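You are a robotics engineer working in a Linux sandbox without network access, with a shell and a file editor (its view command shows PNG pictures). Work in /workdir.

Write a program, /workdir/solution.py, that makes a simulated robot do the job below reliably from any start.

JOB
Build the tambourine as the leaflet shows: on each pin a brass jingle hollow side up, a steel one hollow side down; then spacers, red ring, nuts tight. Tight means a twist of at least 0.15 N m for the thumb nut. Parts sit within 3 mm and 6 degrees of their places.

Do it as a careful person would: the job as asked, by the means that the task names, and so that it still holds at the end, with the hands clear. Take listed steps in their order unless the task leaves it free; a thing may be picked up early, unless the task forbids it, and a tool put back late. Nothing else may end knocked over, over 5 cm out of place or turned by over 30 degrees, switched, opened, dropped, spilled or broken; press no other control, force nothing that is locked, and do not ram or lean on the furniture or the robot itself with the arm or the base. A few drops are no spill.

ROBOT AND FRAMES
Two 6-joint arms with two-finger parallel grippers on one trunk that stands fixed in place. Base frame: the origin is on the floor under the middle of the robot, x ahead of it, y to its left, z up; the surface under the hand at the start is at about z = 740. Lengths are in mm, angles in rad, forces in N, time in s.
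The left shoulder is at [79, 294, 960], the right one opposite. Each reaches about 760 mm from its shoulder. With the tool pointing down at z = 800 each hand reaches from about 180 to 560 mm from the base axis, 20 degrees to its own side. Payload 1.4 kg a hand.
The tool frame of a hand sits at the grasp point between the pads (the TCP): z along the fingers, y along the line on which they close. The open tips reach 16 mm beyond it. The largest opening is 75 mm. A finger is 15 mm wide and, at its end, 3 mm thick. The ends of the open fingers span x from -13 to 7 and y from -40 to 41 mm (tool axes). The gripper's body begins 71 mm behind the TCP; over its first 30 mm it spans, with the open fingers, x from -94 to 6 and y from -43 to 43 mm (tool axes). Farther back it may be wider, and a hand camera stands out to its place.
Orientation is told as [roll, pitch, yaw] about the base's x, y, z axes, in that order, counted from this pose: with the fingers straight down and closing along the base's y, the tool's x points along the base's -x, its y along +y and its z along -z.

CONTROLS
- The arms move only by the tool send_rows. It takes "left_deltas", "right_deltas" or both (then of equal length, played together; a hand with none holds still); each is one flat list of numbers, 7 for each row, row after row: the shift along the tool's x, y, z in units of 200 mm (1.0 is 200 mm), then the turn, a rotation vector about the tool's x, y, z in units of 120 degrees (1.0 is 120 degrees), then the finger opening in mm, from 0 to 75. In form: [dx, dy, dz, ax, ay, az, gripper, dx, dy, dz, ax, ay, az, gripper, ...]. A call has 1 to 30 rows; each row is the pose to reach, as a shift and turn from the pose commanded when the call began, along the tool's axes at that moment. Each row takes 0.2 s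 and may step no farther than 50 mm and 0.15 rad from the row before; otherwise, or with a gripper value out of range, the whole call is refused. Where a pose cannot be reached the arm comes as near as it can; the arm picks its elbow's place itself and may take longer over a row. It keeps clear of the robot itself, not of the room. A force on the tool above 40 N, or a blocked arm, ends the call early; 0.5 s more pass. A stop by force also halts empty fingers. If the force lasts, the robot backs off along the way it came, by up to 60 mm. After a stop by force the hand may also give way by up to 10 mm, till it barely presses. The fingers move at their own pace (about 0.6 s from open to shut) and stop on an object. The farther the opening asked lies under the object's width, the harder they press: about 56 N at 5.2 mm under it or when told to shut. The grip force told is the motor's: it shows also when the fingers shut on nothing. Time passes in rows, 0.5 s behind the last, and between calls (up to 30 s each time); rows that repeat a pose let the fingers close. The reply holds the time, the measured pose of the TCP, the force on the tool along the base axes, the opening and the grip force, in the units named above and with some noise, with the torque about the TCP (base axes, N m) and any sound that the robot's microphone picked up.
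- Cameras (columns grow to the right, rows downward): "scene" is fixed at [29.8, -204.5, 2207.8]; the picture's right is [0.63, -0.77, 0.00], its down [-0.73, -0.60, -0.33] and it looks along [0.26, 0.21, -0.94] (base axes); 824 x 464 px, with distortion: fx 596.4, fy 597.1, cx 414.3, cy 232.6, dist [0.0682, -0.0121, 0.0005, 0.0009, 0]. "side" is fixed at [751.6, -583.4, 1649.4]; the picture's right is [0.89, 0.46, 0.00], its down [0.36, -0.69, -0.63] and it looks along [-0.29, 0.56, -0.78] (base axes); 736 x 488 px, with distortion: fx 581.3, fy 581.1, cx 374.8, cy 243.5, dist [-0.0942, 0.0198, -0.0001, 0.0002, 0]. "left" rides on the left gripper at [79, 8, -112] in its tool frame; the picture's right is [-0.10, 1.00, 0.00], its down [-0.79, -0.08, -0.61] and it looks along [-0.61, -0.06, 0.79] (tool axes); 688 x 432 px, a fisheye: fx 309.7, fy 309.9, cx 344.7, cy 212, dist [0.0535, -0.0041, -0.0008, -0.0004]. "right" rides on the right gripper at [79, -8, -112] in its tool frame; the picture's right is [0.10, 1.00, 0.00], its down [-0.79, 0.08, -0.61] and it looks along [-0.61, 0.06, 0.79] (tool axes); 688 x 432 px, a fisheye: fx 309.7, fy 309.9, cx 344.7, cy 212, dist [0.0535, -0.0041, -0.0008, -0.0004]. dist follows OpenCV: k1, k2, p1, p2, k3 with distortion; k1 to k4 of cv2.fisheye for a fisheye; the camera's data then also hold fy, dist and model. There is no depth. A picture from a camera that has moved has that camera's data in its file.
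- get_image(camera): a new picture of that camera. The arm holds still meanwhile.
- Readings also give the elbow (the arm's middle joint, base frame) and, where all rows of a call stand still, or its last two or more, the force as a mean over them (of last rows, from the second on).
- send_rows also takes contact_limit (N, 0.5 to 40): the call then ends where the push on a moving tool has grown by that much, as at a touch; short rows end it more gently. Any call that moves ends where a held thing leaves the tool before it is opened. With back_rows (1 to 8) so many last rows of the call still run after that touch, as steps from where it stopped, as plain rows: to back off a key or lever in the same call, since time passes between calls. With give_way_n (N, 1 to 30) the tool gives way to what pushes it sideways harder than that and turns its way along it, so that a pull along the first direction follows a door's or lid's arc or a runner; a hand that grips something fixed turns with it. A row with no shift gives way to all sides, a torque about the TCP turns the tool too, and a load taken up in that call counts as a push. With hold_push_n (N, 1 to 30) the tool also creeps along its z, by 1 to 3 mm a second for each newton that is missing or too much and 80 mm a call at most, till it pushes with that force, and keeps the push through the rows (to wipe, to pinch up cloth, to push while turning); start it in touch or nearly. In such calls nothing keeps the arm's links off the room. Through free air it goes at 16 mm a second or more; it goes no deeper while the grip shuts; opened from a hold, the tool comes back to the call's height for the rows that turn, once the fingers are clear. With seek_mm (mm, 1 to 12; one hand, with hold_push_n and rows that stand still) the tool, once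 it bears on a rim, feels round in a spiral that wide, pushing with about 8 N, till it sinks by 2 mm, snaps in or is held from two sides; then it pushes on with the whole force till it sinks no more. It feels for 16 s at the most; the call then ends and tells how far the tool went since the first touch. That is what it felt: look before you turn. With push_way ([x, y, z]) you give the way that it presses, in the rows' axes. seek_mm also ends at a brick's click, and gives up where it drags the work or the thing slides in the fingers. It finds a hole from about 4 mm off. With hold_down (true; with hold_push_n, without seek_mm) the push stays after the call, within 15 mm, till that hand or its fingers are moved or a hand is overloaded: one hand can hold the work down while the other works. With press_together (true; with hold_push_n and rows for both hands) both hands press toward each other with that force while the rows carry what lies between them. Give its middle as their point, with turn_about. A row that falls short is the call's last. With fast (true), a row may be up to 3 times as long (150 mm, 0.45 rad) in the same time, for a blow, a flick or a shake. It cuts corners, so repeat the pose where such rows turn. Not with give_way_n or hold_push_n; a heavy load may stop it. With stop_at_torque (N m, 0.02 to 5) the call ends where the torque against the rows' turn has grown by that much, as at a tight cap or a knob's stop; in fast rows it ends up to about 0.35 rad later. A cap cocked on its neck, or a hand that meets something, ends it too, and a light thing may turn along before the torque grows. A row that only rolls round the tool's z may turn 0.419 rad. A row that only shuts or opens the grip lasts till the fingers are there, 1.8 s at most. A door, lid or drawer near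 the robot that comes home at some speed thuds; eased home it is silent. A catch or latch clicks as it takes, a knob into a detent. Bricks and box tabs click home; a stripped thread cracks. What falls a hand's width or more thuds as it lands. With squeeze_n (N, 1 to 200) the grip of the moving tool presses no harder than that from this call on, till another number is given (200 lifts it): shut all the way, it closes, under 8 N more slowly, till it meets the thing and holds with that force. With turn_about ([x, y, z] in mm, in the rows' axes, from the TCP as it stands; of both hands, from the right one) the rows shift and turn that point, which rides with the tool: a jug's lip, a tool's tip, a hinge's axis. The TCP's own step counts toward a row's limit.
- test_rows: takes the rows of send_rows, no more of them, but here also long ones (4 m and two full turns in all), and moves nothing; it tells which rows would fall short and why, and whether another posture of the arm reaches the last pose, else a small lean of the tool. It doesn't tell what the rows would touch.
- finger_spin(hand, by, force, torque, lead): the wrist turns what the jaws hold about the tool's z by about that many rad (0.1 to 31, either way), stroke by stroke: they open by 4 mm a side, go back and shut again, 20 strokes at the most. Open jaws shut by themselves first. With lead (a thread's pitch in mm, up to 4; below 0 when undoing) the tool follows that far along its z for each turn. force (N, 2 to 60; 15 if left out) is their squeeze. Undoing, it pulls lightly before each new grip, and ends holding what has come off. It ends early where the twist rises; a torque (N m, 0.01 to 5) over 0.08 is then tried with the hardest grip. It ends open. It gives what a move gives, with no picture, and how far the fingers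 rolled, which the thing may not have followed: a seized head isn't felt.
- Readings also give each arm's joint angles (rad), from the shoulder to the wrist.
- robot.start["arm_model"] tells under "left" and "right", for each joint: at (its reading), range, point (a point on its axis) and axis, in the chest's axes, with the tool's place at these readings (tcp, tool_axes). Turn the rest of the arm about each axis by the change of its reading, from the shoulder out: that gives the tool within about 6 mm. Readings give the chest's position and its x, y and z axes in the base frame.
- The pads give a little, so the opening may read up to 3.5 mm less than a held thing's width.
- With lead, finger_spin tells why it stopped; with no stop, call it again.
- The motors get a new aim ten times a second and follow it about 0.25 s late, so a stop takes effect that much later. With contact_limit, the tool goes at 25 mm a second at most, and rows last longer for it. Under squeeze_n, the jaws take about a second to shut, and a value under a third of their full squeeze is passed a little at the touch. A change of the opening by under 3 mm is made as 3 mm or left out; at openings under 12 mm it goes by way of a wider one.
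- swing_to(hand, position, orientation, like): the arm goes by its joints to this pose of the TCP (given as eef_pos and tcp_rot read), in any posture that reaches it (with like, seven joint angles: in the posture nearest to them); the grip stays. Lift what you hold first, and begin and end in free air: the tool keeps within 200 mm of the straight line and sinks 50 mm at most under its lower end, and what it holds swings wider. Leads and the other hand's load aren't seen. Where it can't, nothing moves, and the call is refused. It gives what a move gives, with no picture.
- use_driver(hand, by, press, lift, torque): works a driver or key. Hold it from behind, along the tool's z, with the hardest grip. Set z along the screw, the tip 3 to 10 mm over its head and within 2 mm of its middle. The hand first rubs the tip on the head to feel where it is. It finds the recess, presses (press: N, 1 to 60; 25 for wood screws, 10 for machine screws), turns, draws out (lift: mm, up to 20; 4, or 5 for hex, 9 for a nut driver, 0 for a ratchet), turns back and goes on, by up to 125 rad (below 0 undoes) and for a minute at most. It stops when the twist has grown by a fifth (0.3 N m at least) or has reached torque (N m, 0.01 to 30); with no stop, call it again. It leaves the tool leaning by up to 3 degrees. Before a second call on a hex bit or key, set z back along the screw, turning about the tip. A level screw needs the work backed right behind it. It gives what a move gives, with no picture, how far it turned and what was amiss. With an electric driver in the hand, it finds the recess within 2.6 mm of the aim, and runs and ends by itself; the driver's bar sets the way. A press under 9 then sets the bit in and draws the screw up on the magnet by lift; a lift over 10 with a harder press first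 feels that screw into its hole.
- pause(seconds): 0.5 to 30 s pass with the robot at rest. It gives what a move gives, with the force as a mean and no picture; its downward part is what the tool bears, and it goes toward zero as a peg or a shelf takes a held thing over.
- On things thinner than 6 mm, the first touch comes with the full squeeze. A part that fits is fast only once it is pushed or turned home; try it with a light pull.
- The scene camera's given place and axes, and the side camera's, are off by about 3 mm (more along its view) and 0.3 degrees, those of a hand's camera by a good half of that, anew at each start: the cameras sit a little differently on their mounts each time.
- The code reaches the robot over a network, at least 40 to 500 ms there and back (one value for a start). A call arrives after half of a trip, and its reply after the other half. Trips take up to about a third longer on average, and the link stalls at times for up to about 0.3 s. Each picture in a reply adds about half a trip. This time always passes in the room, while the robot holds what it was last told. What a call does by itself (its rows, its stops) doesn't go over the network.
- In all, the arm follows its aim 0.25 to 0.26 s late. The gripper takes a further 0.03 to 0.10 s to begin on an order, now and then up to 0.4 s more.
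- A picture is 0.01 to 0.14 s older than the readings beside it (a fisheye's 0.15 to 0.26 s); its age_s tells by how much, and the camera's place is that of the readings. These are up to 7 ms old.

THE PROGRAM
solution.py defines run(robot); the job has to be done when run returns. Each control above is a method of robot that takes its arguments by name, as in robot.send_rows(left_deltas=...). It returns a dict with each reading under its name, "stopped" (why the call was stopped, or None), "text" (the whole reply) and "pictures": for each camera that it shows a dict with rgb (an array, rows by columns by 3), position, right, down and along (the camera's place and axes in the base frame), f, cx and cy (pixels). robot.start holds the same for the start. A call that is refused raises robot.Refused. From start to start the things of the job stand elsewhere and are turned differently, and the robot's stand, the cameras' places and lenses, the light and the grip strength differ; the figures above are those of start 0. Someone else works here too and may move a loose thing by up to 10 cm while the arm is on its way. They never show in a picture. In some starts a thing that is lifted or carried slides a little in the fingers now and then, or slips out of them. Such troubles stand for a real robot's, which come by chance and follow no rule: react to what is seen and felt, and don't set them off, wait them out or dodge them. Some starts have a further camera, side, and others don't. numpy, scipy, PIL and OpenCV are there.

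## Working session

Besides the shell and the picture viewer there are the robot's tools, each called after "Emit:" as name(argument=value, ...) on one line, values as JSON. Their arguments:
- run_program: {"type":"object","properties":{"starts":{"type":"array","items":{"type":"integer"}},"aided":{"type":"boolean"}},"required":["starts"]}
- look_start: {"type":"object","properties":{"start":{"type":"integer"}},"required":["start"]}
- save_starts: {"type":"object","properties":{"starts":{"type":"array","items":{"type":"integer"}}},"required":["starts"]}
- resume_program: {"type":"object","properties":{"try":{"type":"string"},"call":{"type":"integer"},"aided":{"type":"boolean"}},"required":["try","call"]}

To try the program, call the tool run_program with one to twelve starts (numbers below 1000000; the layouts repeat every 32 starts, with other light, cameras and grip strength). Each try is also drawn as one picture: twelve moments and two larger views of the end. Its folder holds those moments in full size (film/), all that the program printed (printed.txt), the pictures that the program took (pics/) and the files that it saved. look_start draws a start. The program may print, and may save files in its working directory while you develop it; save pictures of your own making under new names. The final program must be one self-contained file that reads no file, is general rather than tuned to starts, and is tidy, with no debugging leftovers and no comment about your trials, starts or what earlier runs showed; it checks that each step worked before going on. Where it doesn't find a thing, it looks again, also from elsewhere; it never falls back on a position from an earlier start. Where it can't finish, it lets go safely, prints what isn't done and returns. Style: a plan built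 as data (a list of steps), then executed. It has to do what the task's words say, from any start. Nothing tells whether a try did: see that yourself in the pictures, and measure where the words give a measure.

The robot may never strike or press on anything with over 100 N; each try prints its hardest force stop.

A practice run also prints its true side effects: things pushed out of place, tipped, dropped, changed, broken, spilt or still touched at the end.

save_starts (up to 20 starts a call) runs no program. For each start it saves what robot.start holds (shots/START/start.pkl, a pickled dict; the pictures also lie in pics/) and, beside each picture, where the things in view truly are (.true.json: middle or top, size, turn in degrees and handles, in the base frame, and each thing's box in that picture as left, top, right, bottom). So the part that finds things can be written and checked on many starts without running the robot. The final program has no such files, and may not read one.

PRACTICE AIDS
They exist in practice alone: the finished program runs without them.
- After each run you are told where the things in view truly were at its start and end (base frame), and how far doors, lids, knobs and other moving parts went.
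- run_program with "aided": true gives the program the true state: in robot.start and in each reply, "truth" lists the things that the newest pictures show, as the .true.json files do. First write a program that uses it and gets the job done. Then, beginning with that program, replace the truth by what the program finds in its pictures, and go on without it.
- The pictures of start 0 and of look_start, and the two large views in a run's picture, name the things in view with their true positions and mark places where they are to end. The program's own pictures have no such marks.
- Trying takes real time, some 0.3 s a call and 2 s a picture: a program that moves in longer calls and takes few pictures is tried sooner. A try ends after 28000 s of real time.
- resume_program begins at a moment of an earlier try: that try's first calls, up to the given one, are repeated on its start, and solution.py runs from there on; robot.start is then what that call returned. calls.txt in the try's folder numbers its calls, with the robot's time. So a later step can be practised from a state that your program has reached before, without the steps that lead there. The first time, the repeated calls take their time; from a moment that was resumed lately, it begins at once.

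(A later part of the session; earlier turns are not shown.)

```bash
cd /workdir; cat src/60_job.py | head -c 29000
```

```text
# ------------------------------------------------------------------------------- handling small parts

TIPS = np.array([[7.0, 0.0, 16.0], [-5.0, 0.0, 16.0]])  # the corners of the fingertips
PAD = np.array([-1.0, 0.0, 10.0])  # about where the fingers hold things
LEANS = np.arange(0, 0.99, 0.06)
LEAST_LEAN, MOST_LEAN = -0.6, 0.84  # between these the hand stays well clear of the mat that its fingertips touch
THREADING_LEAN = {"brass jingle": 0.61, "steel jingle": 0.61, "spacer": 0.31, "nut": 0.01}  # the most that will do
TURNS, CROSSWISE = np.arange(-1.8, 1.81, 0.2), np.array([-1.6, -1.4, -1.2, 1.2, 1.4, 1.6])
FAR, FARTHEST = 660.0, 745.0  # between these distances from the shoulder a part takes the arm's whole length
WIDE = 9, 7, 5, 3, 2, 2
PECKS = ((0, 0), (0, 0), (-2.2, 0), (2.2, 0), (-1.1, 1.9), (1.1, -1.9), (1.1, 1.9), (-1.1, -1.9), (0, 0), (-4.2, 0),
         (4.2, 0))
# How a small part lies: its pose, how far below its origin the fingertips are to reach, whether they meet the
# ground there, and whether it is still where it was kept.
Lying = namedtuple("Lying", "kind pose depth grounded kept")


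def standing(kind, place):
    """A part as it is kept: a jingle on its board, anything else on the mat."""
    depth = PARTS[kind].stored
    return Lying(kind, Pose(at_height(place, TABLE + BOARD * ("jingle" in kind) + depth)), depth, True, True)


def moved(lying, origin):
    return lying._replace(pose=Pose(origin, lying.pose.R))


def low_tip(R):
    """The lower corner of the fingertips."""
    return TIPS[(TIPS @ R[2]).argmin()]


def grip_point(up, depth):
    """The middle of the line on which the fingers meet a wall, their tips so deep below it; up: in the tool's axes."""
    x = np.linspace(-9, 7, 33)
    z = ((TIPS @ up).min() + depth - up[0] * x) / up[2]
    on = z < TIPS[0, 2]
    return np.array([x[on].mean(), 0, z[on].mean()])


def upright(pose):
    return pose.R[2, 2] > 0.5


def footing(pose):
    """The axes in which a grip on a part is planned: its own, turned up, or upright ones if it lies on its side."""
    axis = pose.R[:, 2]
    return tilted(np.sign(axis[2]) * axis) if abs(axis[2]) > 0.5 else np.eye(3)


def hand_at(lying, R):
    """The tool's place for taking a part."""
    return lying.pose.t - R @ grip_point(footing(lying.pose)[:, 2] @ R, lying.depth)


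def at_stretch(arm, lying):
    """How to take a part at the very end of the arm's reach, and the attitude for it.

    The hand leans till its camera meets the mat. For the last millimetres it also rolls the camera aside.
    """
    distance, heading = gap(lying.pose.t, arm.shoulder), bearing(lying.pose.t - arm.shoulder)
    if distance > (708 if lying.kind == "nut" else 716):
        return lying._replace(depth=1), attitude(heading, 1.03) @ turn(0.65 * np.sign(arm.mount[0][1]) * UP)
    lean = np.clip(0.86 + (distance - 693) / 195, 0.8, 0.99)
    return lying._replace(depth=max(lying.depth - max(0, 145 * (lean - 0.945)), 1)), attitude(heading, lean)


def way_down(kind, axis):
    """For a part held with this axis (in the tool's axes): the lean that puts it down most nearly upright, the
    quarter turns that it then lacks, and the angle through which it has to settle by itself.
    """
    for quarters in (0, 1, -1, 2):
        lean = wrap(np.arctan2(-axis[0], -axis[2]) - quarters * np.pi / 2, np.pi if kind == "spacer" else 2 * np.pi)
        if LEAST_LEAN - 0.3 < lean < MOST_LEAN + 0.3:
            break
    allowed = np.clip(lean, LEAST_LEAN, MOST_LEAN)
    return allowed, quarters, abs(lean - allowed)


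def jaws_for(kind):
    return 2 * PARTS[kind].radius + 20


def lean_of(R):
    return np.arccos(np.clip(abs(R[2, 2]), 0, 1))


def carried(frame, pose):
    """The base frame's pose of what has this pose in the frame (position, axes)."""
    return Pose(frame[0] + frame[1] @ pose.t, frame[1] @ pose.R, pose.share, pose.count)


def within(frame, pose):
    """A pose told in the frame (position, axes)."""
    return carried((-frame[1].T @ frame[0], frame[1].T), pose)


def see_lying(view, lying, slack, trust):
    """The pose of a part that lies about so, give or take the slack; trust: in the height that its size suggests."""
    kind, (origin, axes) = lying.kind, (lying.pose.t, lying.pose.R)
    distance, best = norm(origin - view.p), Pose(origin, axes)
    sight, spread = (origin - view.p) / distance, [0.01 if lying.grounded else 0.04] * 2 + [0.05] + [slack] * 3
    for deeper in (0, 1.5, -1.5):
        trial = see_part(view, kind, Pose(origin + deeper * slack * sight, axes), spread, WIDE)
        if trial.share > best.share + 0.05 and abs((trial.t - origin) @ sight) < 5 + slack:
            best = trial
        if best.share > 0.85:
            break
    if best.share < 0.75 and kind == "nut" and lean_of(axes) < 0.1 and sight[2] < -0.45:
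        face = fit(view, lambda eye: wall_outline(eye, NUT.radius, None, NUT.half, 1.1), nut_edge, Pose(origin),
                   [0.01, 0.01, 0.01, slack, slack, 0.5], (14, *WIDE))  # its wall may merge with its shadow
        best = max(best, face, key=lambda pose: pose.share)
    if best.share < 0.6 and kind in BODIES:
        share, place = silhouette_match(view, kind, lying.pose)
        if lean_of(axes) > 1:
            best = Pose(place, axes, min(share, 0.6))
        else:
            start = Pose(view.p + (place - view.p) * distance / norm(place - view.p), axes)
            best = max(best, see_part(view, kind, start, spread, WIDE), key=lambda pose: pose.share)
    if best.share < 0.6 and not lying.kept and lean_of(axes) < 1:
        eye = eye_marks(view, lying.pose, *EYES[kind], reach=7.0)
        if eye:
            best = adjust(view, *join(*eye), lying.pose, lying.pose, np.array([1e-4] * 3 + [7, 7, 0.01]), 3.0)[0]
            best.share = 0.6
    say("   lying", round(best.share, 2), best.count, best.t - origin)  # DEV
    best.t = on_sight_line(view, best.t, origin[2] + trust * (best.t[2] - origin[2]))
    return best


def see_in_hand(view, kind, held, midline_known):
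    """The pose in the tool's frame of a part that was held so; it may have slid or turned between the fingers.

    One picture tells little of the part's distance, so it is free to shift one way only: across the line
    of sight, or down where it has slid.
    """
    down, view, steel = -view.tool[1][2], view.told_in(view.tool), kind == "steel jingle"
    trust = 0.9 if steel else 0.4  # in the hole rather than the outline: steel mirrors what is near
    aside = 0.002 if steel and midline_known else 0.4

    def seen_from(start, way, spread, tilting):
        frame = np.zeros(3), turn([0, -np.arctan2(way[2], way[0]), 0])
        seen, start = view.told_in(frame), within(frame, start)
        pose = see_part(seen, kind, start, [tilting, tilting, 0.02, spread, aside, 0.05], (4, 3, 2, 2))
        eye = eye_marks(seen, pose, *EYES[kind])
        if eye:
            spread = np.array([1e-4, 1e-4, 1e-4, 3, 7 * aside, 0.01])
            centred = adjust(seen, *join(*eye), pose, pose, spread, 3.0)[0]
            if norm(centred.t - pose.t) < 2 * trust:
                pose.t, pose.share = pose.t + trust * (centred.t - pose.t), pose.share + 0.4
        return carried(frame, pose)

    across = np.cross([0, 1, 0], held.t - view.p)
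    best = first = seen_from(held, across, 0.7, 0.002 if steel else 0.02)
    if first.share < 0.7:
        for slide, tilt in itertools.product((0, 2.5, -2.5, 5, -5, 8), (0, -0.15, 0.15, -0.35, 0.35)):
            trial = seen_from(Pose(held.t + slide * down, turn([0, tilt, 0]) @ held.R), down, 1.5, 0.04)
            trial.share -= 0.3 * abs(tilt)
            best = trial if trial.share > max(best.share, first.share + 0.25) else best
    return best


class Handwork(Bench):
    """Taking, putting down and threading jingles, spacers and nuts."""

    def __init__(self, robot):
        super().__init__(robot)
        # How much farther from the camera than was reckoned the parts in each hand have been.
        self.depth_errors = {(arm.side, kind): [0.0] for arm in self.arms for kind in PARTS}
        self.depth_error = 0.0
        self.second_try = False  # whether a step that goes wrong may go on with what the hand holds

    def grasp_attitude(self, arm, lying, lean, opening, turns=TURNS):
        """The cost of the best attitude with this lean for taking or putting down a part, and that attitude."""
        origin = lying.pose.t
        around = self.obstacles(origin, origin, origin[2] - lying.depth)
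        facing, options = bearing(origin - arm.shoulder), [(np.inf, 9, None)]
        for turned in turns:
            R = footing(lying.pose) @ attitude(facing + turned, lean)
            p, axis = hand_at(lying, R), lying.pose.R[:, 2] @ R
            q = arm.at_ease(p, R, 0.12) if abs(axis[1]) < 0.15 else None
            if q is not None and q[2] > 1.0 - abs(lean):  # a stretched elbow lands badly; leaning spares it
                crowding, (_, quarters, settling) = arm.crowding(q, opening, around), way_down(lying.kind, axis)
                if crowding < (12 if lying.kept else 25):
                    options.append((crowding + abs(turned) + arm.shuns(p, R) + 30 * abs(axis[1])
                                    + 50 * (abs(quarters) + settling), turned, R))
        return min(options)[::2]

    def post_attitude(self, arm, kind, index, lean, worst=8.0):
        """The best attitude with this lean for putting a part on a post, or None."""
        part = PARTS[kind]
        origin = self.ring.post(index, part.tip - part.mouth)
        rim = self.ring.t + BOLT_CIRCLE * ray(np.arange(36) * np.pi / 18) + BLACK_HEIGHT * UP
        worth = np.exp(-norm(rim - origin, axis=1) / 120)
        around = self.obstacles(origin, origin, origin[2] - part.stored - part.sink - 3)
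        facing, options = bearing(origin - arm.shoulder), []
        for turned in np.arange(-1.8, 1.81, 0.15):
            R = attitude(facing + turned, lean)
            p = origin - R @ grip_point(R[2], part.stored)
            q = arm.at_ease(p - 7 * UP, R, 1.6 / worst)
            if q is not None:
                roll = norm(np.linalg.pinv(arm.rates(q, PAD)[:, FINE])[2, :2])
                cost = (arm.crowding(q, 2 * part.radius + 10, around) + 60 * roll
                        - 0.5 * worth @ arm.would_see(rim, p + 20 * UP, R) - 3 * turned * (kind == "nut"))
                options += [(cost + 0.5 * arm.shuns(p, R), turned, R)] if roll < 0.05 and cost < worst else []
        return min(options)[2] if options else None

    def easiest_grasp(self, arm, lying, index=None):
        """The cost of the easiest attitude for taking a part, and that attitude; with an index, for that post."""
        best = np.inf, None
        if index is None:
            leans = LEANS if upright(lying.pose) else [*LEANS[::2], LEAST_LEAN + 0.1, LEAST_LEAN]
        else:
            leans = LEANS[LEANS < THREADING_LEAN[lying.kind]] if upright(lying.pose) else []
        for lean in leans:
            if 25 * abs(lean) < best[0]:
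                cost, R = self.grasp_attitude(arm, lying, lean, jaws_for(lying.kind))
                if cost + 25 * abs(lean) < best[0] and (
                        index is None or self.post_attitude(arm, lying.kind, index, lean) is not None):
                    best = cost + 25 * abs(lean), R
        return best

    def close_in(self, arm, lying, index):
        """Look at a kept part from just above it. Gives how it lies, and the attitude for taking it."""
        kind = lying.kind
        for _ in range(4):
            place, R = lying.pose.t, self.easiest_grasp(arm, lying, index)[1]
            if R is None and index is None and FAR < gap(place, arm.shoulder) < FARTHEST:
                lying, R = at_stretch(arm, lying)
            if R is None:
                self.mirages[kind].append(place)
                raise Trouble(f"the {kind} at {np.round(place)} is out of reach")
            if not lying.kept:
                return lying, R
            arm.follow(arm.route(arm.upward(arm.reach(arm.within_reach(hand_at(lying, R), R), R), 35)[-1]), grip=75)
            view = arm.look()
            starts = [place] + [spotted for spotted, _ in spot(view, kind, place, 24.0, 0.15)[:1]]
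            seen = max((see_lying(view, standing(kind, start), 7.0, 0.5) for start in starts),
                       key=lambda pose: pose.share)
            t = truth_of(view, kind, place)  # DEV
            say("  fetch", arm.side, kind, np.round(place[:2]), "lean", round(lean_of(R), 2), round(seen.share, 2), seen.count, seen.t - place, t and seen.t - t["centre"])  # DEV
            self.forget(kind, place)
            if seen.share > 0.45:
                self.loose[kind].append(at_height(seen.t, TABLE))
                return moved(lying, seen.t), R
            self.note(view, place, 130.0, [kind])
            near = [known for known in self.loose[kind] if gap(known, place) < (24 if "jingle" in kind else 130)]
            if not near:
                break
            lying = standing(kind, min(near, key=lambda known: gap(known, place)))
        self.mirages[kind].append(place)
        raise Trouble(f"the {kind} is not where it was seen")

    def straddle(self, arm, lying, R):
        """Bring the open fingers down on both sides of a part, a little short of their depth. Gives how it lies."""
        misses = []
        for slack in (2.0, 2.3, 2.6, 2.9, 3.2, 3.5):
            goal = arm.within_reach(hand_at(lying, R) - 0.7 * sum(misses) / (len(misses) + 1), R)
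            above = arm.pose(arm.arc(arm.reach(goal, R), 4))
            arm.approach(*above, grip=jaws_for(lying.kind))
            misses.append(arm.pose()[0] - above[0])
            seen = see_lying(arm.look(), lying, 4.0, 0.3 if lying.grounded else 0.6)
            if seen.share < 0.35:
                self.mirages[lying.kind].append(lying.pose.t)
                raise Trouble(f"the {lying.kind} does not show between the fingers")
            lying = lying._replace(pose=Pose(seen.t, lying.pose.R if lying.grounded else tilted(seen.R[:, 2])))
            goal = arm.within_reach(hand_at(lying, R), R)
            landing = arm.pose(arm.arc(arm.q, goal[2] - arm.pose()[0][2]))[0]
            say("  around", landing - goal)  # DEV
            if gap(landing, goal) < 1.2 * slack:
                return lying
        raise Trouble(f"the fingers do not come to rest round the {lying.kind}")

    def touch_down(self, arm, lying):
        """Lower the fingertips to the ground, which tells how high the part lies. Gives its pose in the hand."""
        tip, ground = low_tip(arm.pose()[1]), lying.pose.t[2] - lying.depth
        arm.set_grip(2 * PARTS[lying.kind].radius + 6, 2)
        give = max(1.0, gap(lying.pose.t, arm.shoulder) / 480) ** 2  # the farther out, the softer the arm
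        for beyond in (8, 14) if lying.grounded else (1,):
            arm.dip(tip, ground - give * beyond, relax=True, step=2.5 * give)
            if arm.point(tip)[2] > ground - give * (beyond - 3.5):
                break
        higher = arm.point(tip)[2] - ground
        say("  touch %.1f" % higher, arm.force)  # DEV
        if higher > 6:
            raise Trouble(f"the fingers are held up beside the {lying.kind}")
        view = arm.look()
        if not lying.grounded:
            return within(view.tool, see_lying(view, lying, 3.0, 0.6))
        felt = moved(lying, lying.pose.t + higher * UP)
        seen = see_lying(view, felt, 3.0, 1.0)
        arm.rises += [seen.t[2] - felt.pose.t[2]] * bool(seen.share > 0.75 and lean_of(view.tool[1]) < 0.7)
        seen.t = on_sight_line(view, seen.t, felt.pose.t[2] + 0.8 * sum(arm.rises) / (len(arm.rises) + 0.5))
        return within(view.tool, seen)

    def fetch(self, arm, lying, index=None):
        """Pick up a part; with an index, in such a way that it can go on that post."""
        kind = lying.kind
        self.make_room_for(arm)
        lying, R = self.close_in(arm, lying, index)
        lying = self.straddle(arm, lying, R)
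        held = self.touch_down(arm, lying)
        arm.set_grip(0, squeeze_n=40)
        say("  closed", arm.opening, held.t)  # DEV
        askew = abs(held.R[1, 2]) > 0.3  # such a pinch may take the part by any of its widths
        if arm.opening < 6 or (abs(arm.opening - 2 * PARTS[kind].radius + 1) > 3 and not askew):
            arm.set_grip(jaws_for(kind))
            raise Trouble(f"the fingers missed the {kind}")
        arm.held = kind, Pose([held.t[0], np.median(arm.midlines or [0]), held.t[2]], held.R)
        self.depth_error, self.second_try = np.mean(self.depth_errors[arm.side, kind]), index is not None
        if lying.kept:
            self.forget(kind, lying.pose.t)
            self.bosses += [at_height(lying.pose.t, TABLE)] * ("jingle" in kind)
        self.astray[kind] = max(self.astray[kind] + lying.kept, 1)
        arm.rise(16, 6)

    def let_go(self, arm, by=12.0):
        """Open the fingers a little and draw the hand away upward."""
        arm.shift(np.zeros(6), hold=0)
        arm.set_grip(arm.opening + by, 4)
        arm.held = None
        arm.rise(30, 10)

    def free_places(self, arm, keep_off, lean):
        """Bare places where the hand may put down its part so that it is easy to take again, the best first."""
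        taker, (points, room) = arm if "jingle" in arm.held[0] else self.left, self.room()

        def beyond(centre, reach):
            return norm(points[..., :2] - centre[:2], axis=2) - reach

        faults = [55 - room, 300 - points[..., 0], np.abs(points[..., 1]) - 520, beyond(taker.shoulder, 440) / 4,
                  beyond(arm.shoulder, 440 + 240 * max(lean, 0))] + [-beyond(centre, 165) for centre in keep_off]
        cost = beyond(arm.pose()[0], 0) + 20 * np.clip(faults, 0, None).sum(0)
        for _ in range(25):
            place = at_height(points[np.unravel_index(cost.argmin(), cost.shape)], TABLE)
            cost[norm(points[..., :2] - place[:2], axis=2) < 45] = np.inf
            yield place

    def put_down(self, arm, keep_off=()):
        """Put the small part that the hand holds on the mat, as nearly upright as can be. Gives how it lies."""
        kind, held = arm.held
        part, (lean, quarters, _) = PARTS[kind], way_down(kind, held.R[:, 2])
        up = attitude(0, lean)[2]
        rise = up @ held.R[:, 2]
        depth = max(part.radius * np.sqrt(1 - min(rise ** 2, 1)) + max(part.fallen * rise, -part.half * rise),
                    ((held.t - TIPS) @ up).max())
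        for place in self.free_places(arm, keep_off, lean):
            R = self.grasp_attitude(arm, Lying(kind, Pose(place + depth * UP), depth, True, True), lean,
                                    2 * part.radius + 12, CROSSWISE if quarters else TURNS)[1]
            if R is not None:
                break
        else:
            raise Trouble(f"there is no place to put the {kind} down")
        say("  put", kind, place, "lean %.2f" % lean, quarters, "depth %.1f" % depth, "heading %.2f" % (bearing(-R[:, 0]) - bearing(place - arm.shoulder)))  # DEV
        self.make_room_for(arm)
        arm.approach(place + (depth + 5) * UP - R @ held.t, R)
        arm.dip(held.t, TABLE + depth - 4, step=2.5)
        if "jingle" in kind and abs(quarters) == 1:
            self.topple(arm, quarters * ray(bearing(R[:, 0])))
        self.lost_at = place = at_height(arm.point(held.t), TABLE)
        self.let_go(arm)
        if "jingle" in kind or abs(rise) < 0.97 or quarters:
            return None
        self.astray[kind] -= 1
        self.loose[kind].append(place)
        return standing(kind, place)

    @staticmethod
    def topple(arm, way):
        """Lay a jingle that stands on its edge over this way; it pivots between the fingers."""
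        (p, R), radius, path = arm.pose(), PARTS[arm.held[0]].radius, [arm.q]
        arm.set_grip(0, 2, squeeze_n=15)
        for angle in np.linspace(0.1, 1.15, 12):
            path += arm.line(p + radius * (np.sin(angle) * way + (np.cos(angle) - 1) * UP), R, 9, path[-1])
        arm.follow(path, settle=0, press=4)

    def nearest_arm(self, place):
        return min(self.arms, key=lambda arm: gap(arm.shoulder, place))

    def peeks(self, arm, place, low=False):
        """Pictures of a place from close by and from different sides, from above or from low down."""
        self.make_room_for(arm)
        facing, views = bearing(place - arm.shoulder), []
        leans, height = (LEANS[12:15], 38) if low else (LEANS, 62 + 12 * self.capped)
        for turned in (1.4, 0, -1.4) if low else (0.8, 0, -0.8):
            for lean, share in itertools.product(leans, (1, 0.6, 0.3)):
                R = attitude(facing + share * turned, lean)
                p = at_height(place, TABLE + height) - R @ PAD
                q = arm.at_ease(p, R, 0.1, 8)
                if q is not None and arm.crowding(q, 75, self.obstacles(place)) < 5:
                    arm.approach(p, R, grip=75)
                    views.append(arm.look())
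                    record(peek=low, place=place, call=CALLS[0], p=views[-1].p, R=views[-1].R, tool=views[-1].tool, opening=75, truth=views[-1].truth)  # DEV
                    break
        return views

    def accounted(self, kind):
        """The places of the parts of a kind that are where they were kept or where they belong."""
        return self.loose[kind] + [self.ring.post(index, 0) for index in range(9) if kind in self.fitted[index]]

    def inspect_block(self, kind, place, views):
        """How a spacer or a nut lies that these pictures show near a place, or None."""
        places = [spotted for view in views for spotted, _ in spot(view, kind, place, 40.0, 0.1)[:1]]
        if not places:
            return None
        pose = fallen_block(views, kind, np.median(places, axis=0))
        if kind == "nut" and abs(pose.R[2, 2]) > 0.5:
            place = at_height(pose.t, TABLE)  # which way up it is shows only from low down
            pose = fallen_block(self.peeks(self.nearest_arm(place), place, low=True) or views, kind, place)
        lying = Lying(kind, pose, pose.t[2] - TABLE, True, False)
        seen = max((see_lying(view, lying, 5.0, 0.3) for view in views), key=lambda seen: seen.share)
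        say("  inspected", round(seen.share, 2), pose.t, pose.R[:, 2] * 100)  # DEV
        return moved(lying, seen.t) if seen.share > (0.7 if upright(pose) else 0.5) else None

    def inspect(self, kind, place):
        """How a part lies that may have fallen near a place, or None if there is none."""
        views, part = self.peeks(self.nearest_arm(place), place), PARTS[kind]
        if views and "jingle" not in kind:
            return self.inspect_block(kind, place, views)
        pose = fallen_jingle(views, kind, place, self.accounted(kind)) if views else None
        say("  inspected", pose and (round(pose.share, 2), pose.t, pose.R[:, 2] * 100), views and truth_of(views[0], kind, place))  # DEV
        if pose is None:
            return None
        depth = part.fallen if upright(pose) else JINGLE_HEIGHT - part.fallen
        if lean_of(pose.R) < 0.1 and pose.t[2] < TABLE + depth + 6.5:
            flat = Pose(at_height(pose.t, TABLE + depth), tilted(np.sign(pose.R[2, 2]) * UP))
            return Lying(kind, flat, depth, True, False)
        pose.t[2] = max(pose.t[2] - 3 * (kind == "steel jingle"), TABLE + depth + part.radius * lean_of(pose.R) / 2)
        return Lying(kind, pose, min(pose.t[2] - TABLE, 9), False, False)

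    def fallen_part(self, kind):
        """Search for a part that has fallen. Gives how it lies, or None."""
        self.overview()
        alike = {"spacer": ["spacer", "steel jingle"]}.get(kind, [kind])
        known = [(place, PARTS[other].radius + 6) for other in alike for place in self.accounted(other)]
        places = spot_fallen(self.views, kind, known + [(place, 25) for place in self.mirages[kind]])
        say("  fallen", [(np.round(place[:2]).tolist(), round(float(score), 2)) for place, score in places[:4]])  # DEV
        places.sort(key=lambda one: gap(one[0], self.lost_at) / 600 - one[1])
        for place in [place for place, _ in places[:3]] + [self.lost_at]:
            lying = self.inspect(kind, place)
            if lying:
                return lying
            self.mirages[kind].append(place)
        return None

    def ring_past(self, arm, view):
        """The tambourine's pose from a picture in which the held part hides some of it, or None."""
        part, held = PARTS[arm.held[0]], carried(view.tool, arm.held[1])
        view.cover(view.free, held.place(np.vstack([
            (part.radius + 1) * ray(np.arange(12) * np.pi / 6) + z * UP for z in (-part.half - 1, part.half + 2)])), 2)
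        return self.see_ring(view)

    def measure(self, arm, index):
        """From one picture: the held part's mouth (tool frame), the post's tip, and the line of sight."""
        view = arm.look()
        kind, held = arm.held[0], see_in_hand(view, *arm.held, arm.midlines)
        say("    held", round(held.share, 2), held.count, held.t, turn_of(view.tool[1] @ held.R)[:2] * 57.3)  # DEV
        if held.share < 0.35:
            raise Trouble(f"the {kind} does not show between the fingers")
        arm.held = kind, held
        arm.midlines += [held.t[1]] * bool(kind != "steel jingle" and held.share > 0.8)
        seen, ring = carried(view.tool, held), self.ring_past(arm, view) or self.lose_ring()
        mouth = seen.place(PARTS[kind].mouth * UP)
        sight = (mouth - view.p) / norm(mouth - view.p)
        a, b = truth_of(view, kind, mouth), truth_of(view, "pin ring", mouth)  # DEV
        record(arm=arm.side, kind=kind, index=index, call=CALLS[0], p=view.p, R=view.R, tool=view.tool, opening=arm.opening, seen=seen, ring=ring, fitted=[list(f) for f in self.fitted], a=a, b=b, capped=self.capped)  # DEV
        if a and b and gap(a["centre"], mouth) < 20:  # DEV
            e = (seen.t - ring.post(index, 0)) - (np.array(a["centre"]) - at_height(b["centre"], 740) - (self.ring.post(index, 0) - self.ring.t))  # DEV
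            h = ray(bearing(sight))  # DEV
            say("    TRUTH", kind, np.array([e @ h, e @ np.cross(UP, h), e[2]]), round(np.degrees(np.arccos(-sight[2]))))  # DEV
        p, R = view.tool
        return R.T @ (mouth + self.depth_error * sight - p), ring.post(index, PARTS[kind].tip), sight

    def hover(self, arm, index):
        """Hold the part level over a post, so that the wrist alone can line it up. Gives what measure does."""
        kind, held = arm.held
        part = PARTS[kind]
        attitudes = (self.post_attitude(arm, kind, index, max(lean_of(held.R) + more, 0), worst)
                     for worst in (8, 14) for more in (0, -0.04, 0.04, -0.08, 0.08))
        R = next((R for R in attitudes if R is not None), None)
        if R is None:
            raise Trouble(f"post {index} is out of reach")
        self.make_room_for(arm)
        mouth, tip = held.place(part.mouth * UP), self.ring.post(index, part.tip)
        for _ in range(4):
            touch = arm.reach(tip - R @ mouth, R)
            arm.approach(*arm.pose(arm.arc(touch, 22, mouth)), drop=15)
            mouth, tip, sight = self.measure(arm, index)
            axis = R @ arm.held[1].R[:, 2]
            say("   hover", (arm.swing_onto(mouth, tip) - arm.q)[FINE] * 1000, arm.point(mouth) - tip)  # DEV
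            if axis[2] < np.cos(0.09):
                R = turn(np.cross(axis, UP)) @ R
            elif (np.abs(arm.swing_onto(mouth, tip) - arm.q)[4:] < [0.04, 0.18]).all():
                break
        return mouth, tip, sight

    def thread(self, arm, index):
        """Bring the held part's hole over the tip of a post and down onto it, feeling about if it bears on it."""
        kind, part, sunk = arm.held[0], PARTS[arm.held[0]], False
        mouth, tip, sight = self.hover(arm, index)
        for forth, across in PECKS:
            ahead, aside = ray(bearing(sight)), ray(bearing(sight) + np.pi / 2)
            arm.line_up(mouth, tip + forth * ahead + across * aside)
            for push in (9, 13):
                arm.dip(mouth, tip[2] - push)
                e = arm.point(mouth) - tip  # DEV
                say("   dip", push, np.array([e @ ahead, e @ aside, e[2]]), arm.force)  # DEV
                if arm.adrift or not 1.5 < tip[2] - arm.point(mouth)[2] < part.sink + 0.8:
                    break
            view = arm.look()
            expected = carried(view.tool, arm.held[1])
            seen = see_part(view, kind, expected, [0.02, 0.02, 0.01, 0.7, 0.7, 0.7], (3, 2, 2))
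            offset = arm.point(mouth) - tip
            say("   contact", np.array([offset @ ahead, offset @ aside, offset[2]]), round(seen.share, 2), seen.count, seen.t - expected.t, "depth %.1f" % self.depth_error)  # DEV
            if kind == "nut" and offset[2] < -7.5:
                self.lose_ring()
            if offset[2] < -part.sink and norm(offset[:2]) < 7:
                if sunk or (seen.share > 0.25 and norm(seen.t - expected.t) < 1.8):
                    self.d
```

```bash
cd /workdir; cat src/60_job.py | tail -c +28900
```

```text
       if sunk or (seen.share > 0.25 and norm(seen.t - expected.t) < 1.8):
                    self.depth_errors[arm.side, kind].append(self.depth_error)
                    return
                sunk = True
            elif arm.adrift:
                arm.shunned += [arm.pose()] * 3
                mouth, tip, sight = self.hover(arm, index)
                continue
            elif -part.sink < offset[2] < 7:
                self.depth_error += 0.9 * offset[2]
            arm.dip(mouth, tip[2] + 14, relax=True)
            before = arm.held[1].t
            mouth, tip, sight = self.measure(arm, index)
            sunk &= norm(arm.held[1].t - before) < 1.5
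            if arm.pose()[1][2] @ arm.held[1].R[:, 2] < np.cos(0.14):
                mouth, tip, sight = self.hover(arm, index)
        raise Trouble(f"the {kind} does not go onto post {index}")

    def shows_on(self, view, kind, index):
        """Whether a picture from a hand shows the part on the post."""
        seat = Pose((self.see_ring(view) or self.ring).post(index, NUT_STARTED if kind == "nut" else PARTS[kind].seat))
        seen = see_part(view, kind, seat, [0.05, 0.05, 0.01, 3, 3, 1.5], WIDE)
        t = truth_of(view, kind, seat.t)  # DEV
        say("  seated", kind, index, round(seen.share, 2), seen.count, seen.t - seat.t, "brass %.2f" % coverage(view, "brass", seat, 8, 19), t and (t["centre"], t["tilt"], t["foot_top_z"]))  # DEV
        if kind == "steel jingle":
            return coverage(view, "brass", seat, 8, 19) < 0.06
        if kind == "spacer":
            return seen.share > 0.62 and gap(seen.t, seat.t) < 4
        return seen.share > 0.4 and norm(seen.t - seat.t) < 6

    def fell_into_place(self, kind, index):
        """Whether a part that has gone astray is on its post after all."""
        if not self.astray[kind] or any(arm.held for arm in self.arms):
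            return False
        post = self.ring.post(index, 0)
        views = self.peeks(self.nearest_arm(post), post)
        return 2 * sum(self.shows_on(view, kind, index) for view in views) > len(views)

    def next_part(self, arm, kind):
        """How the kept part of a kind lies that is nearest to an arm."""
        place = self.find(arm, kind)
        if not self.doubts(kind, place) or gap(place, self.nearest_arm(place).shoulder) > FAR:
            return standing(kind, place)
        self.forget(kind, place)
        lying = self.inspect(kind, place)
        if lying is None:
            self.mirages[kind].append(place)
            raise Trouble(f"no {kind} is to be found")
        return lying

    def take_for(self, kind, index):
        """Pick up a part for a post, a fallen one first. One that lies wrongly or awkwardly is laid better first."""
        arms = (self.right, self.left) if "jingle" in kind else (self.left,)
        lying = self.fallen_part(kind) if self.astray[kind] else None
        for _ in range(6):
            parts = [lying or self.next_part(arm, kind) for arm in arms]
            costs = [self.easiest_grasp(arm, one, index)[0] + 4 * (arm is self.left) for arm, one in zip(arms, parts)]
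            if min(costs) < np.inf:
                arm = arms[np.argmin(costs)]
                self.fetch(arm, parts[np.argmin(costs)], index)
                return arm
            arm = min(self.arms, key=lambda arm: (self.easiest_grasp(arm, parts[0])[0],
                                                  gap(arm.shoulder, parts[0].pose.t)))
            self.fetch(arm, parts[0])
            lying = self.put_down(arm, [self.ring.t]) or self.inspect(kind, self.lost_at)
            if lying is None:
                raise Trouble(f"the {kind} does not show where it was put down")
        raise Trouble(f"no {kind} can be taken so that it goes on post {index}")

    def note_fitted(self, kind, index):
        self.fitted[index].append(kind)
        self.astray[kind] -= 1

    def slip_on(self, kind, index):
        """Put a jingle or a spacer on a post."""
        if not self.fell_into_place(kind, index):
            arm = self.right if self.right.held else self.left if self.left.held else self.take_for(kind, index)
            self.thread(arm, index)
            if kind == "spacer":
                p, R = arm.pose()
                arm.move(p - 12 * UP, R, 4, settle=1)
            self.let_go(arm)
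            arm.rise(10, settle=3)
            if not self.shows_on(arm.look(), kind, index):
                raise Trouble(f"the {kind} is not on post {index}")
        self.note_fitted(kind, index)
```

```bash
cd /workdir; cat src/70_rings.py
```

```text
# ------------------------------------------------------------------------------ handling the two rings

HOME = np.array([343.0, 38.0, TABLE])  # where both hands reach every post of the ring
BETWEEN_POSTS = (np.arange(9) + 0.5) * POST_STEP
HOLES = BOLT_CIRCLE * ray(np.array(STUDS) * POST_STEP)


def hand_for(held, pose):
    """The tool's pose at which what it holds has this pose."""
    R = pose.R @ held.R.T
    return pose.t - R @ held.t, R


class Ringwork(Handwork):
    """Moving the rings, and putting the red one on."""

    def __init__(self, robot):
        super().__init__(robot)
        self.lifted_from = None

    def ring_grips(self, pose):
        """Ways of holding a ring by its wall (its pose in the left hand), the easiest first."""
        arm, around, options = self.left, self.obstacles(pose.t, pose.t), []
        for angle, side in itertools.product(BETWEEN_POSTS, (1, -1)):
            for lean in LEANS[::2]:
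                R = attitude(pose.yaw + angle + side * np.pi / 2, lean)
                p = pose.place(BOLT_CIRCLE * ray(angle) + (2 + R[2] @ (PAD - low_tip(R))) * UP) - R @ PAD
                q = arm.at_ease(p, R, 0.12)
                if q is not None:
                    cost = arm.crowding(q, 46, around) + 8 * lean + 0.5 * abs(q[5])
                    options += [(cost + arm.shuns(p, R), within((p, R), pose))] * bool(cost < 20)
                    break
        return [grip for _, grip in sorted(options, key=lambda option: option[0])]

    def lift_ring(self, kind, pose, grip):
        """Take a ring by its wall and lift it."""
        arm = self.left
        outline, test, marks = self.ring_model() if kind == "pin ring" else (RED_OUTLINE, red_edge, hole_marks)
        p, R = hand_for(grip, pose)
        self.make_room_for(arm)
        arm.follow(arm.route(arm.upward(arm.reach(p, R), 45)[-1]), grip=75)
        seen = fit(arm.look(), outline, test, pose, [0.005, 0.005, 0.03, 6, 6, 4], (12, 6, 3, 2, 2), extra=marks)
        say("  lift", kind, round(seen.share, 2), seen.count, seen.t - pose.t, "lean", round(lean_of(R), 2))  # DEV
        if seen.share < 0.55 or seen.count < 30:
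            raise Trouble(f"the {kind} is not where it was")
        pose = Pose(seen.t, level(seen).R)
        p, R = hand_for(grip, pose)
        for _ in range(3):
            arm.approach(p + UP, R, grip=48)
            if np.abs(arm.pose()[0] - p - UP).max() < 2:
                break
        arm.dip(low_tip(R), pose.t[2] - 2, relax=True, step=2.5)
        say("  tips", arm.point(low_tip(R))[2] - pose.t[2], arm.force)  # DEV
        held = within(arm.pose(), pose)
        arm.set_grip(0, squeeze_n=200)
        say("  closed", arm.opening)  # DEV
        if abs(arm.opening - RING_OUT + RING_IN + 1) > 3:
            self.let_go(arm, 30)
            raise Trouble(f"the fingers missed the {kind}")
        arm.held, self.lifted_from = (kind, held), pose
        self.second_try = True
        self.forget(kind, pose.t)
        arm.rise(18, 6)

    def lay_ring(self, goal):
        """Lay the ring that the left hand holds on the mat. Gives its pose there."""
        arm, grip = self.left, self.left.held[1]
        p, R = hand_for(grip, goal)
        arm.approach(p + 6 * UP, R, learn=False)
        arm.dip(np.zeros(3), p[2] - 3, step=2.5)
        pose = level(carried(arm.pose(), grip))
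        self.let_go(arm, 22)
        return pose

    def clear_place(self, pose, dislike):
        """The least disliked place to which a ring can be moved; small parts that lie there are put aside."""
        small = [(kind, place) for kind in ("spacer", "nut") for place in self.loose[kind]]
        points, room = self.room([(pose.t, 125)] + [(place, 30) for _, place in small])
        cost = dislike(points) + 10 * np.clip(122 - room, 0, None)
        for _, place in small:
            cost += 25 * (norm(points[..., :2] - place[:2], axis=2) < 150)
        home = at_height(points[np.unravel_index(cost.argmin(), cost.shape)], TABLE)
        say("home", home, cost.min())  # DEV
        for kind, place in small:
            if gap(place, home) < 150:
                self.fetch(self.left, standing(kind, place))
                self.put_down(self.left, [home, pose.t, self.ring.t])
        return home

    def carry_ring(self, kind, pose, home):
        """Move a ring to a bare place, one stud or wide hole pointing ahead if it can be; gives its new pose."""
        arm = self.left
        for grip in self.ring_grips(pose):
            options = []
            for twist in np.arange(-3, 3.1, 0.15):
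                goal = Pose(home, turn(twist * UP) @ pose.R)
                q = arm.at_ease(*hand_for(grip, goal), 0.2)
                if q is not None:
                    askew = abs(wrap(goal.yaw - 0.2, 3 * POST_STEP))
                    options.append((arm.crowding(q, 40, self.obstacles(home, pose.t)) + abs(twist) + 6 * askew,
                                    twist, goal))
            if options and min(options)[0] < 9:
                break
        else:
            raise Trouble(f"the {kind} is out of reach")
        self.lift_ring(kind, pose, grip)
        return self.lay_ring(min(options)[2])

    def learn_ring(self):
        self.overview()
        self.ring = self.study(self.left, 4, 6.0)
        self.loose["pin ring"] = []

    def bring_ring_home(self):
        """Move the pin ring to where both hands reach its posts."""
        self.note(self.look_down(self.left, HOME + [0, 90, 0]), HOME, 300.0, ["spacer", "nut"])
        home = self.clear_place(self.ring, lambda points: norm((points - HOME)[..., :2] * [1.0, 0.8], axis=2)
                                + 10 * np.clip(HOME[0] - 5 - points[..., 0], 0, None))
        self.ring_lost = True
        self.ring = turned_like(self.carry_ring("pin ring", self.ring, home), 0.2, 3 * POST_STEP)
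        self.ring_lost = False

    def learn_arm(self, side):
        arm = self.left if side == "left" else self.right
        self.ring = self.study(arm, 7, 4.0 if side == "left" else 1.5)

    def capping_turn(self, grip):
        """With the red ring held so: (cost, number of posts by which to turn it onto the studs), or None."""
        arm, options = self.left, []
        rim = self.ring.t + BOLT_CIRCLE * ray(np.arange(18) * np.pi / 9) + RED_SEAT * UP
        for posts in STUDS:
            p, R = hand_for(grip, Pose(self.ring.t + STUD_TOP * UP, self.ring.R @ turn(posts * POST_STEP * UP)))
            q = arm.at_ease(p, R, 0.2)
            if q is not None:
                options.append((arm.crowding(q, 40, []) - arm.would_see(rim, p, R).sum(), posts))
        return min(options) if options and min(options)[0] < 0 else None

    def take_red_ring(self):
        """Pick up the red ring with the hand upright; if it lies too far off for that, bring it nearer first."""
        arm = self.left
        for _ in range(2):
            pose = self.locate(arm, "red ring", self.find(arm, "red ring"))
            grips = [(self.capping_turn(grip), grip) for grip in self.ring_grips(pose) if lean_of(grip.R) < 0.3]
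            grips = [(how[0] + 10 * lean_of(grip.R) + arm.shuns(*hand_for(grip, pose)), grip)
                     for how, grip in grips if how]
            if grips:
                return self.lift_ring("red ring", pose, min(grips, key=lambda option: option[0])[1])
            self.overview()
            home = self.clear_place(pose, lambda points: (
                0.3 * norm(points - pose.t, axis=2) + 3 * np.clip(330 - points[..., 0], 0, None)
                + 3 * np.clip(norm((points - arm.shoulder)[..., :2], axis=2) - 430, 0, None)
                + 10 * np.clip(235 - norm(points - self.ring.t, axis=2), 0, None)))
            self.loose["red ring"] = [self.carry_ring("red ring", pose, home).t]
        raise Trouble("the red ring cannot be taken upright")

    def see_red_ring(self):
        """A picture from the left hand, and the pose in it of the red ring that the hand holds."""
        arm = self.left
        view = arm.look()
        red = fit(view, RED_OUTLINE, red_edge, carried(view.tool, arm.held[1]), [0.05, 0.05, 0.05, 4, 4, 4],
                  (16, 9, 5, 3, 2, 2), extra=hole_marks)
        say("    red", round(red.share, 2), red.count, len(hole_marks(view, red)), within(view.tool, red).t - arm.held[1].t, turn_of(within(view.tool, red).R @ arm.held[1].R.T) * 57.3, "tilt", red.R[:2, 2] * 57.3)  # DEV
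        if red.share < 0.6 or red.count < 50:
            raise Trouble("the red ring does not show in the hand")
        arm.held = "red ring", within(view.tool, red)
        return view, red

    def ring_below(self):
        """The tambourine's pose from a picture past the held red ring, its studs in the order of the wide holes."""
        view, red = self.see_red_ring()
        for angle in np.arange(24) * np.pi / 12:
            view.cover(view.free, red.place(np.array([
                r * ray(angle + more) + z * UP for r in (RING_IN, RING_OUT + 1) for more in (0, np.pi / 12)
                for z in (0, RED_HEIGHT)])), 2)
        ring = self.see_ring(view, covered=True) or self.lose_ring()
        a, b = truth_of(view, "top ring", red.t), truth_of(view, "pin ring", red.t)  # DEV
        record(arm='left', kind="red ring", call=CALLS[0], p=view.p, R=view.R, tool=view.tool, opening=22, seen=red, ring=ring, fitted=[list(f) for f in self.fitted], a=a, b=b, capped=False)  # DEV
        if a and b:  # DEV
            say("    TRUTH red", red.place(5 * UP) - ring.place(23 * UP) - (np.array(a["centre"]) - b["centre"]), round(np.degrees(wrap(red.yaw - ring.yaw - np.radians(a["yaw"] - b["yaw"]), 3 * POST_STEP)), 1), a["tilt"])  # DEV
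        return turned_like(Pose(ring.t, ring.R), red.yaw, 3 * POST_STEP)

    def cap(self):
        """Put the red ring on, its wide holes over the studs."""
        arm = self.left
        if not arm.held:
            self.take_red_ring()
        how = self.capping_turn(arm.held[1])
        if how is None:
            raise Trouble("the red ring cannot be held over the studs")
        below = Pose(self.ring.t, self.ring.R @ turn(how[1] * POST_STEP * UP))
        offset, pecks = np.zeros(3), itertools.cycle(PECKS[2:9])
        self.make_room_for(arm)
        for attempt in range(16):
            touch = arm.reach(*hand_for(arm.held[1], Pose(below.place(STUD_TOP * UP) + offset, below.R)))
            arm.approach(*arm.pose(arm.arc(touch, 16 if attempt else 30, arm.held[1].t)), drop=15)
            below = self.ring_below()
            holes, tips = arm.held[1].place(HOLES), below.place(HOLES + STUD_TOP * UP) + offset
            q = arm.swing_onto(holes, tips)
            misses = arm.point(holes, q) - tips
            say("   hover", (q - arm.q)[FINE] * 1000, misses.ravel())  # DEV
            if norm(misses[:, :2], axis=1).max() > 0.55 + 0.04 * attempt or np.abs(misses[:, 2]).max() > 2:
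                continue
            arm.line_up(holes, tips)
            say("   lined", (arm.point(holes, arm.swing_onto(holes, tips, [1])) - tips).ravel())  # DEV
            for push in (10, 14):
                arm.dip(arm.held[1].t, tips[:, 2].mean() - push)
                depths = (tips - self.see_red_ring()[1].place(HOLES))[:, 2]
                say("   dipped", push, depths, (arm.point(arm.held[1].place(HOLES)) - below.place(HOLES))[:, :2].ravel(), arm.force)  # DEV
                if not 1.0 < depths.min() < 4:
                    break
            if depths.min() >= 4:
                break
            if depths.max() > 2.8:  # the holes' edges have drawn the ring toward the studs
                offset = at_height(offset + (arm.point(arm.held[1].place(HOLES)) - tips).mean(0), 0)
            else:
                offset = turn(bearing(below.t - arm.shoulder) * UP) @ at_height(next(pecks), 0) * 0.75
            arm.dip(arm.held[1].t, tips[:, 2].mean() + 14, relax=True)
        else:
            raise Trouble("the red ring does not go onto the studs")
        arm.move(*hand_for(arm.held[1], Pose(below.place((RED_SEAT - 2) * UP) + offset, below.R)), 3)
        say("   lowered", (self.see_red_ring()[1].place(HOLES) - below.place(HOLES)).ravel(), arm.force)  # DEV
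        self.let_go(arm, 20)
        self.capped = True

    def see_cap(self):
        """The tambourine's pose as the red ring on it shows it: raised and tilted where that is not down."""
        arm = self.left
        outline, test, marks = self.ring_model()
        for p, R in self.viewpoints(arm, self.ring.t)[:3]:
            arm.approach(p, R, grip=75)
            view = arm.look()
            pose = fit(view, outline, test, self.ring, [0.05, 0.05, 0.03, 5, 5, 6], (12, 7, 4, 3, 2, 2), extra=marks)
            say("   capped", round(pose.share, 2), pose.count, len(marks(view, pose)), pose.t - self.ring.t, turn_of(pose.R @ self.ring.R.T) * 57.3, truth_of(view, "top ring", pose.t))  # DEV
            if pose.share > 0.55:
                self.ring = level(pose)
                return pose
        self.lose_ring()

    def press_on(self, point, force):
        """Press down on a point with the shut fingers of the left hand."""
        arm, facing = self.left, bearing(point - self.left.shoulder)
        around = self.obstacles(point, floor=TABLE + RED_SEAT + RED_HEIGHT)
        poses = [(point - R @ TIPS.mean(0), R) for lean in LEANS for turned in (0, 0.6, -0.6, 1.2, -1.2)
                 for R in [attitude(facing + turned, lean)]]
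        for p, R in poses:
            q = arm.at_ease(p, R, 0.12)
            if q is not None and arm.crowding(q, 8, around) < 3:
                arm.approach(p + 4 * UP, R, grip=8)
                for share in (0.5, 1.0):
                    arm.follow([arm.arc(arm.q, -5)] * 4, settle=0, press=share * force)
                    say("   pressed", arm.point(TIPS.mean(0)) - point, arm.force)  # DEV
                arm.shift(np.zeros(6), hold=0)
                return arm.rise(30, 10)
        raise Trouble(f"the left hand cannot press at {np.round(point)}")

    def seat_cap(self):
        """See that the red ring lies level on the spacers; a side that stands high is pressed down."""
        for force, slack in ((8, 2.5), (14, 3.0), (20, 3.5), (20, 4.5), (0, 4.5)):
            pose = self.see_cap()
            tops = pose.place(BOLT_CIRCLE * ray(BETWEEN_POSTS) + (RED_SEAT + RED_HEIGHT) * UP)
            heights = tops[:, 2] - TABLE - RED_SEAT - RED_HEIGHT
            if heights.min() < -4.5 and np.ptp(heights) > 5:
                break
            if heights.max() < slack:
                return
            if force:
                self.press_on(tops[heights.argmax()], force)
        raise Trouble("the red ring does not lie on the spacers")
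```

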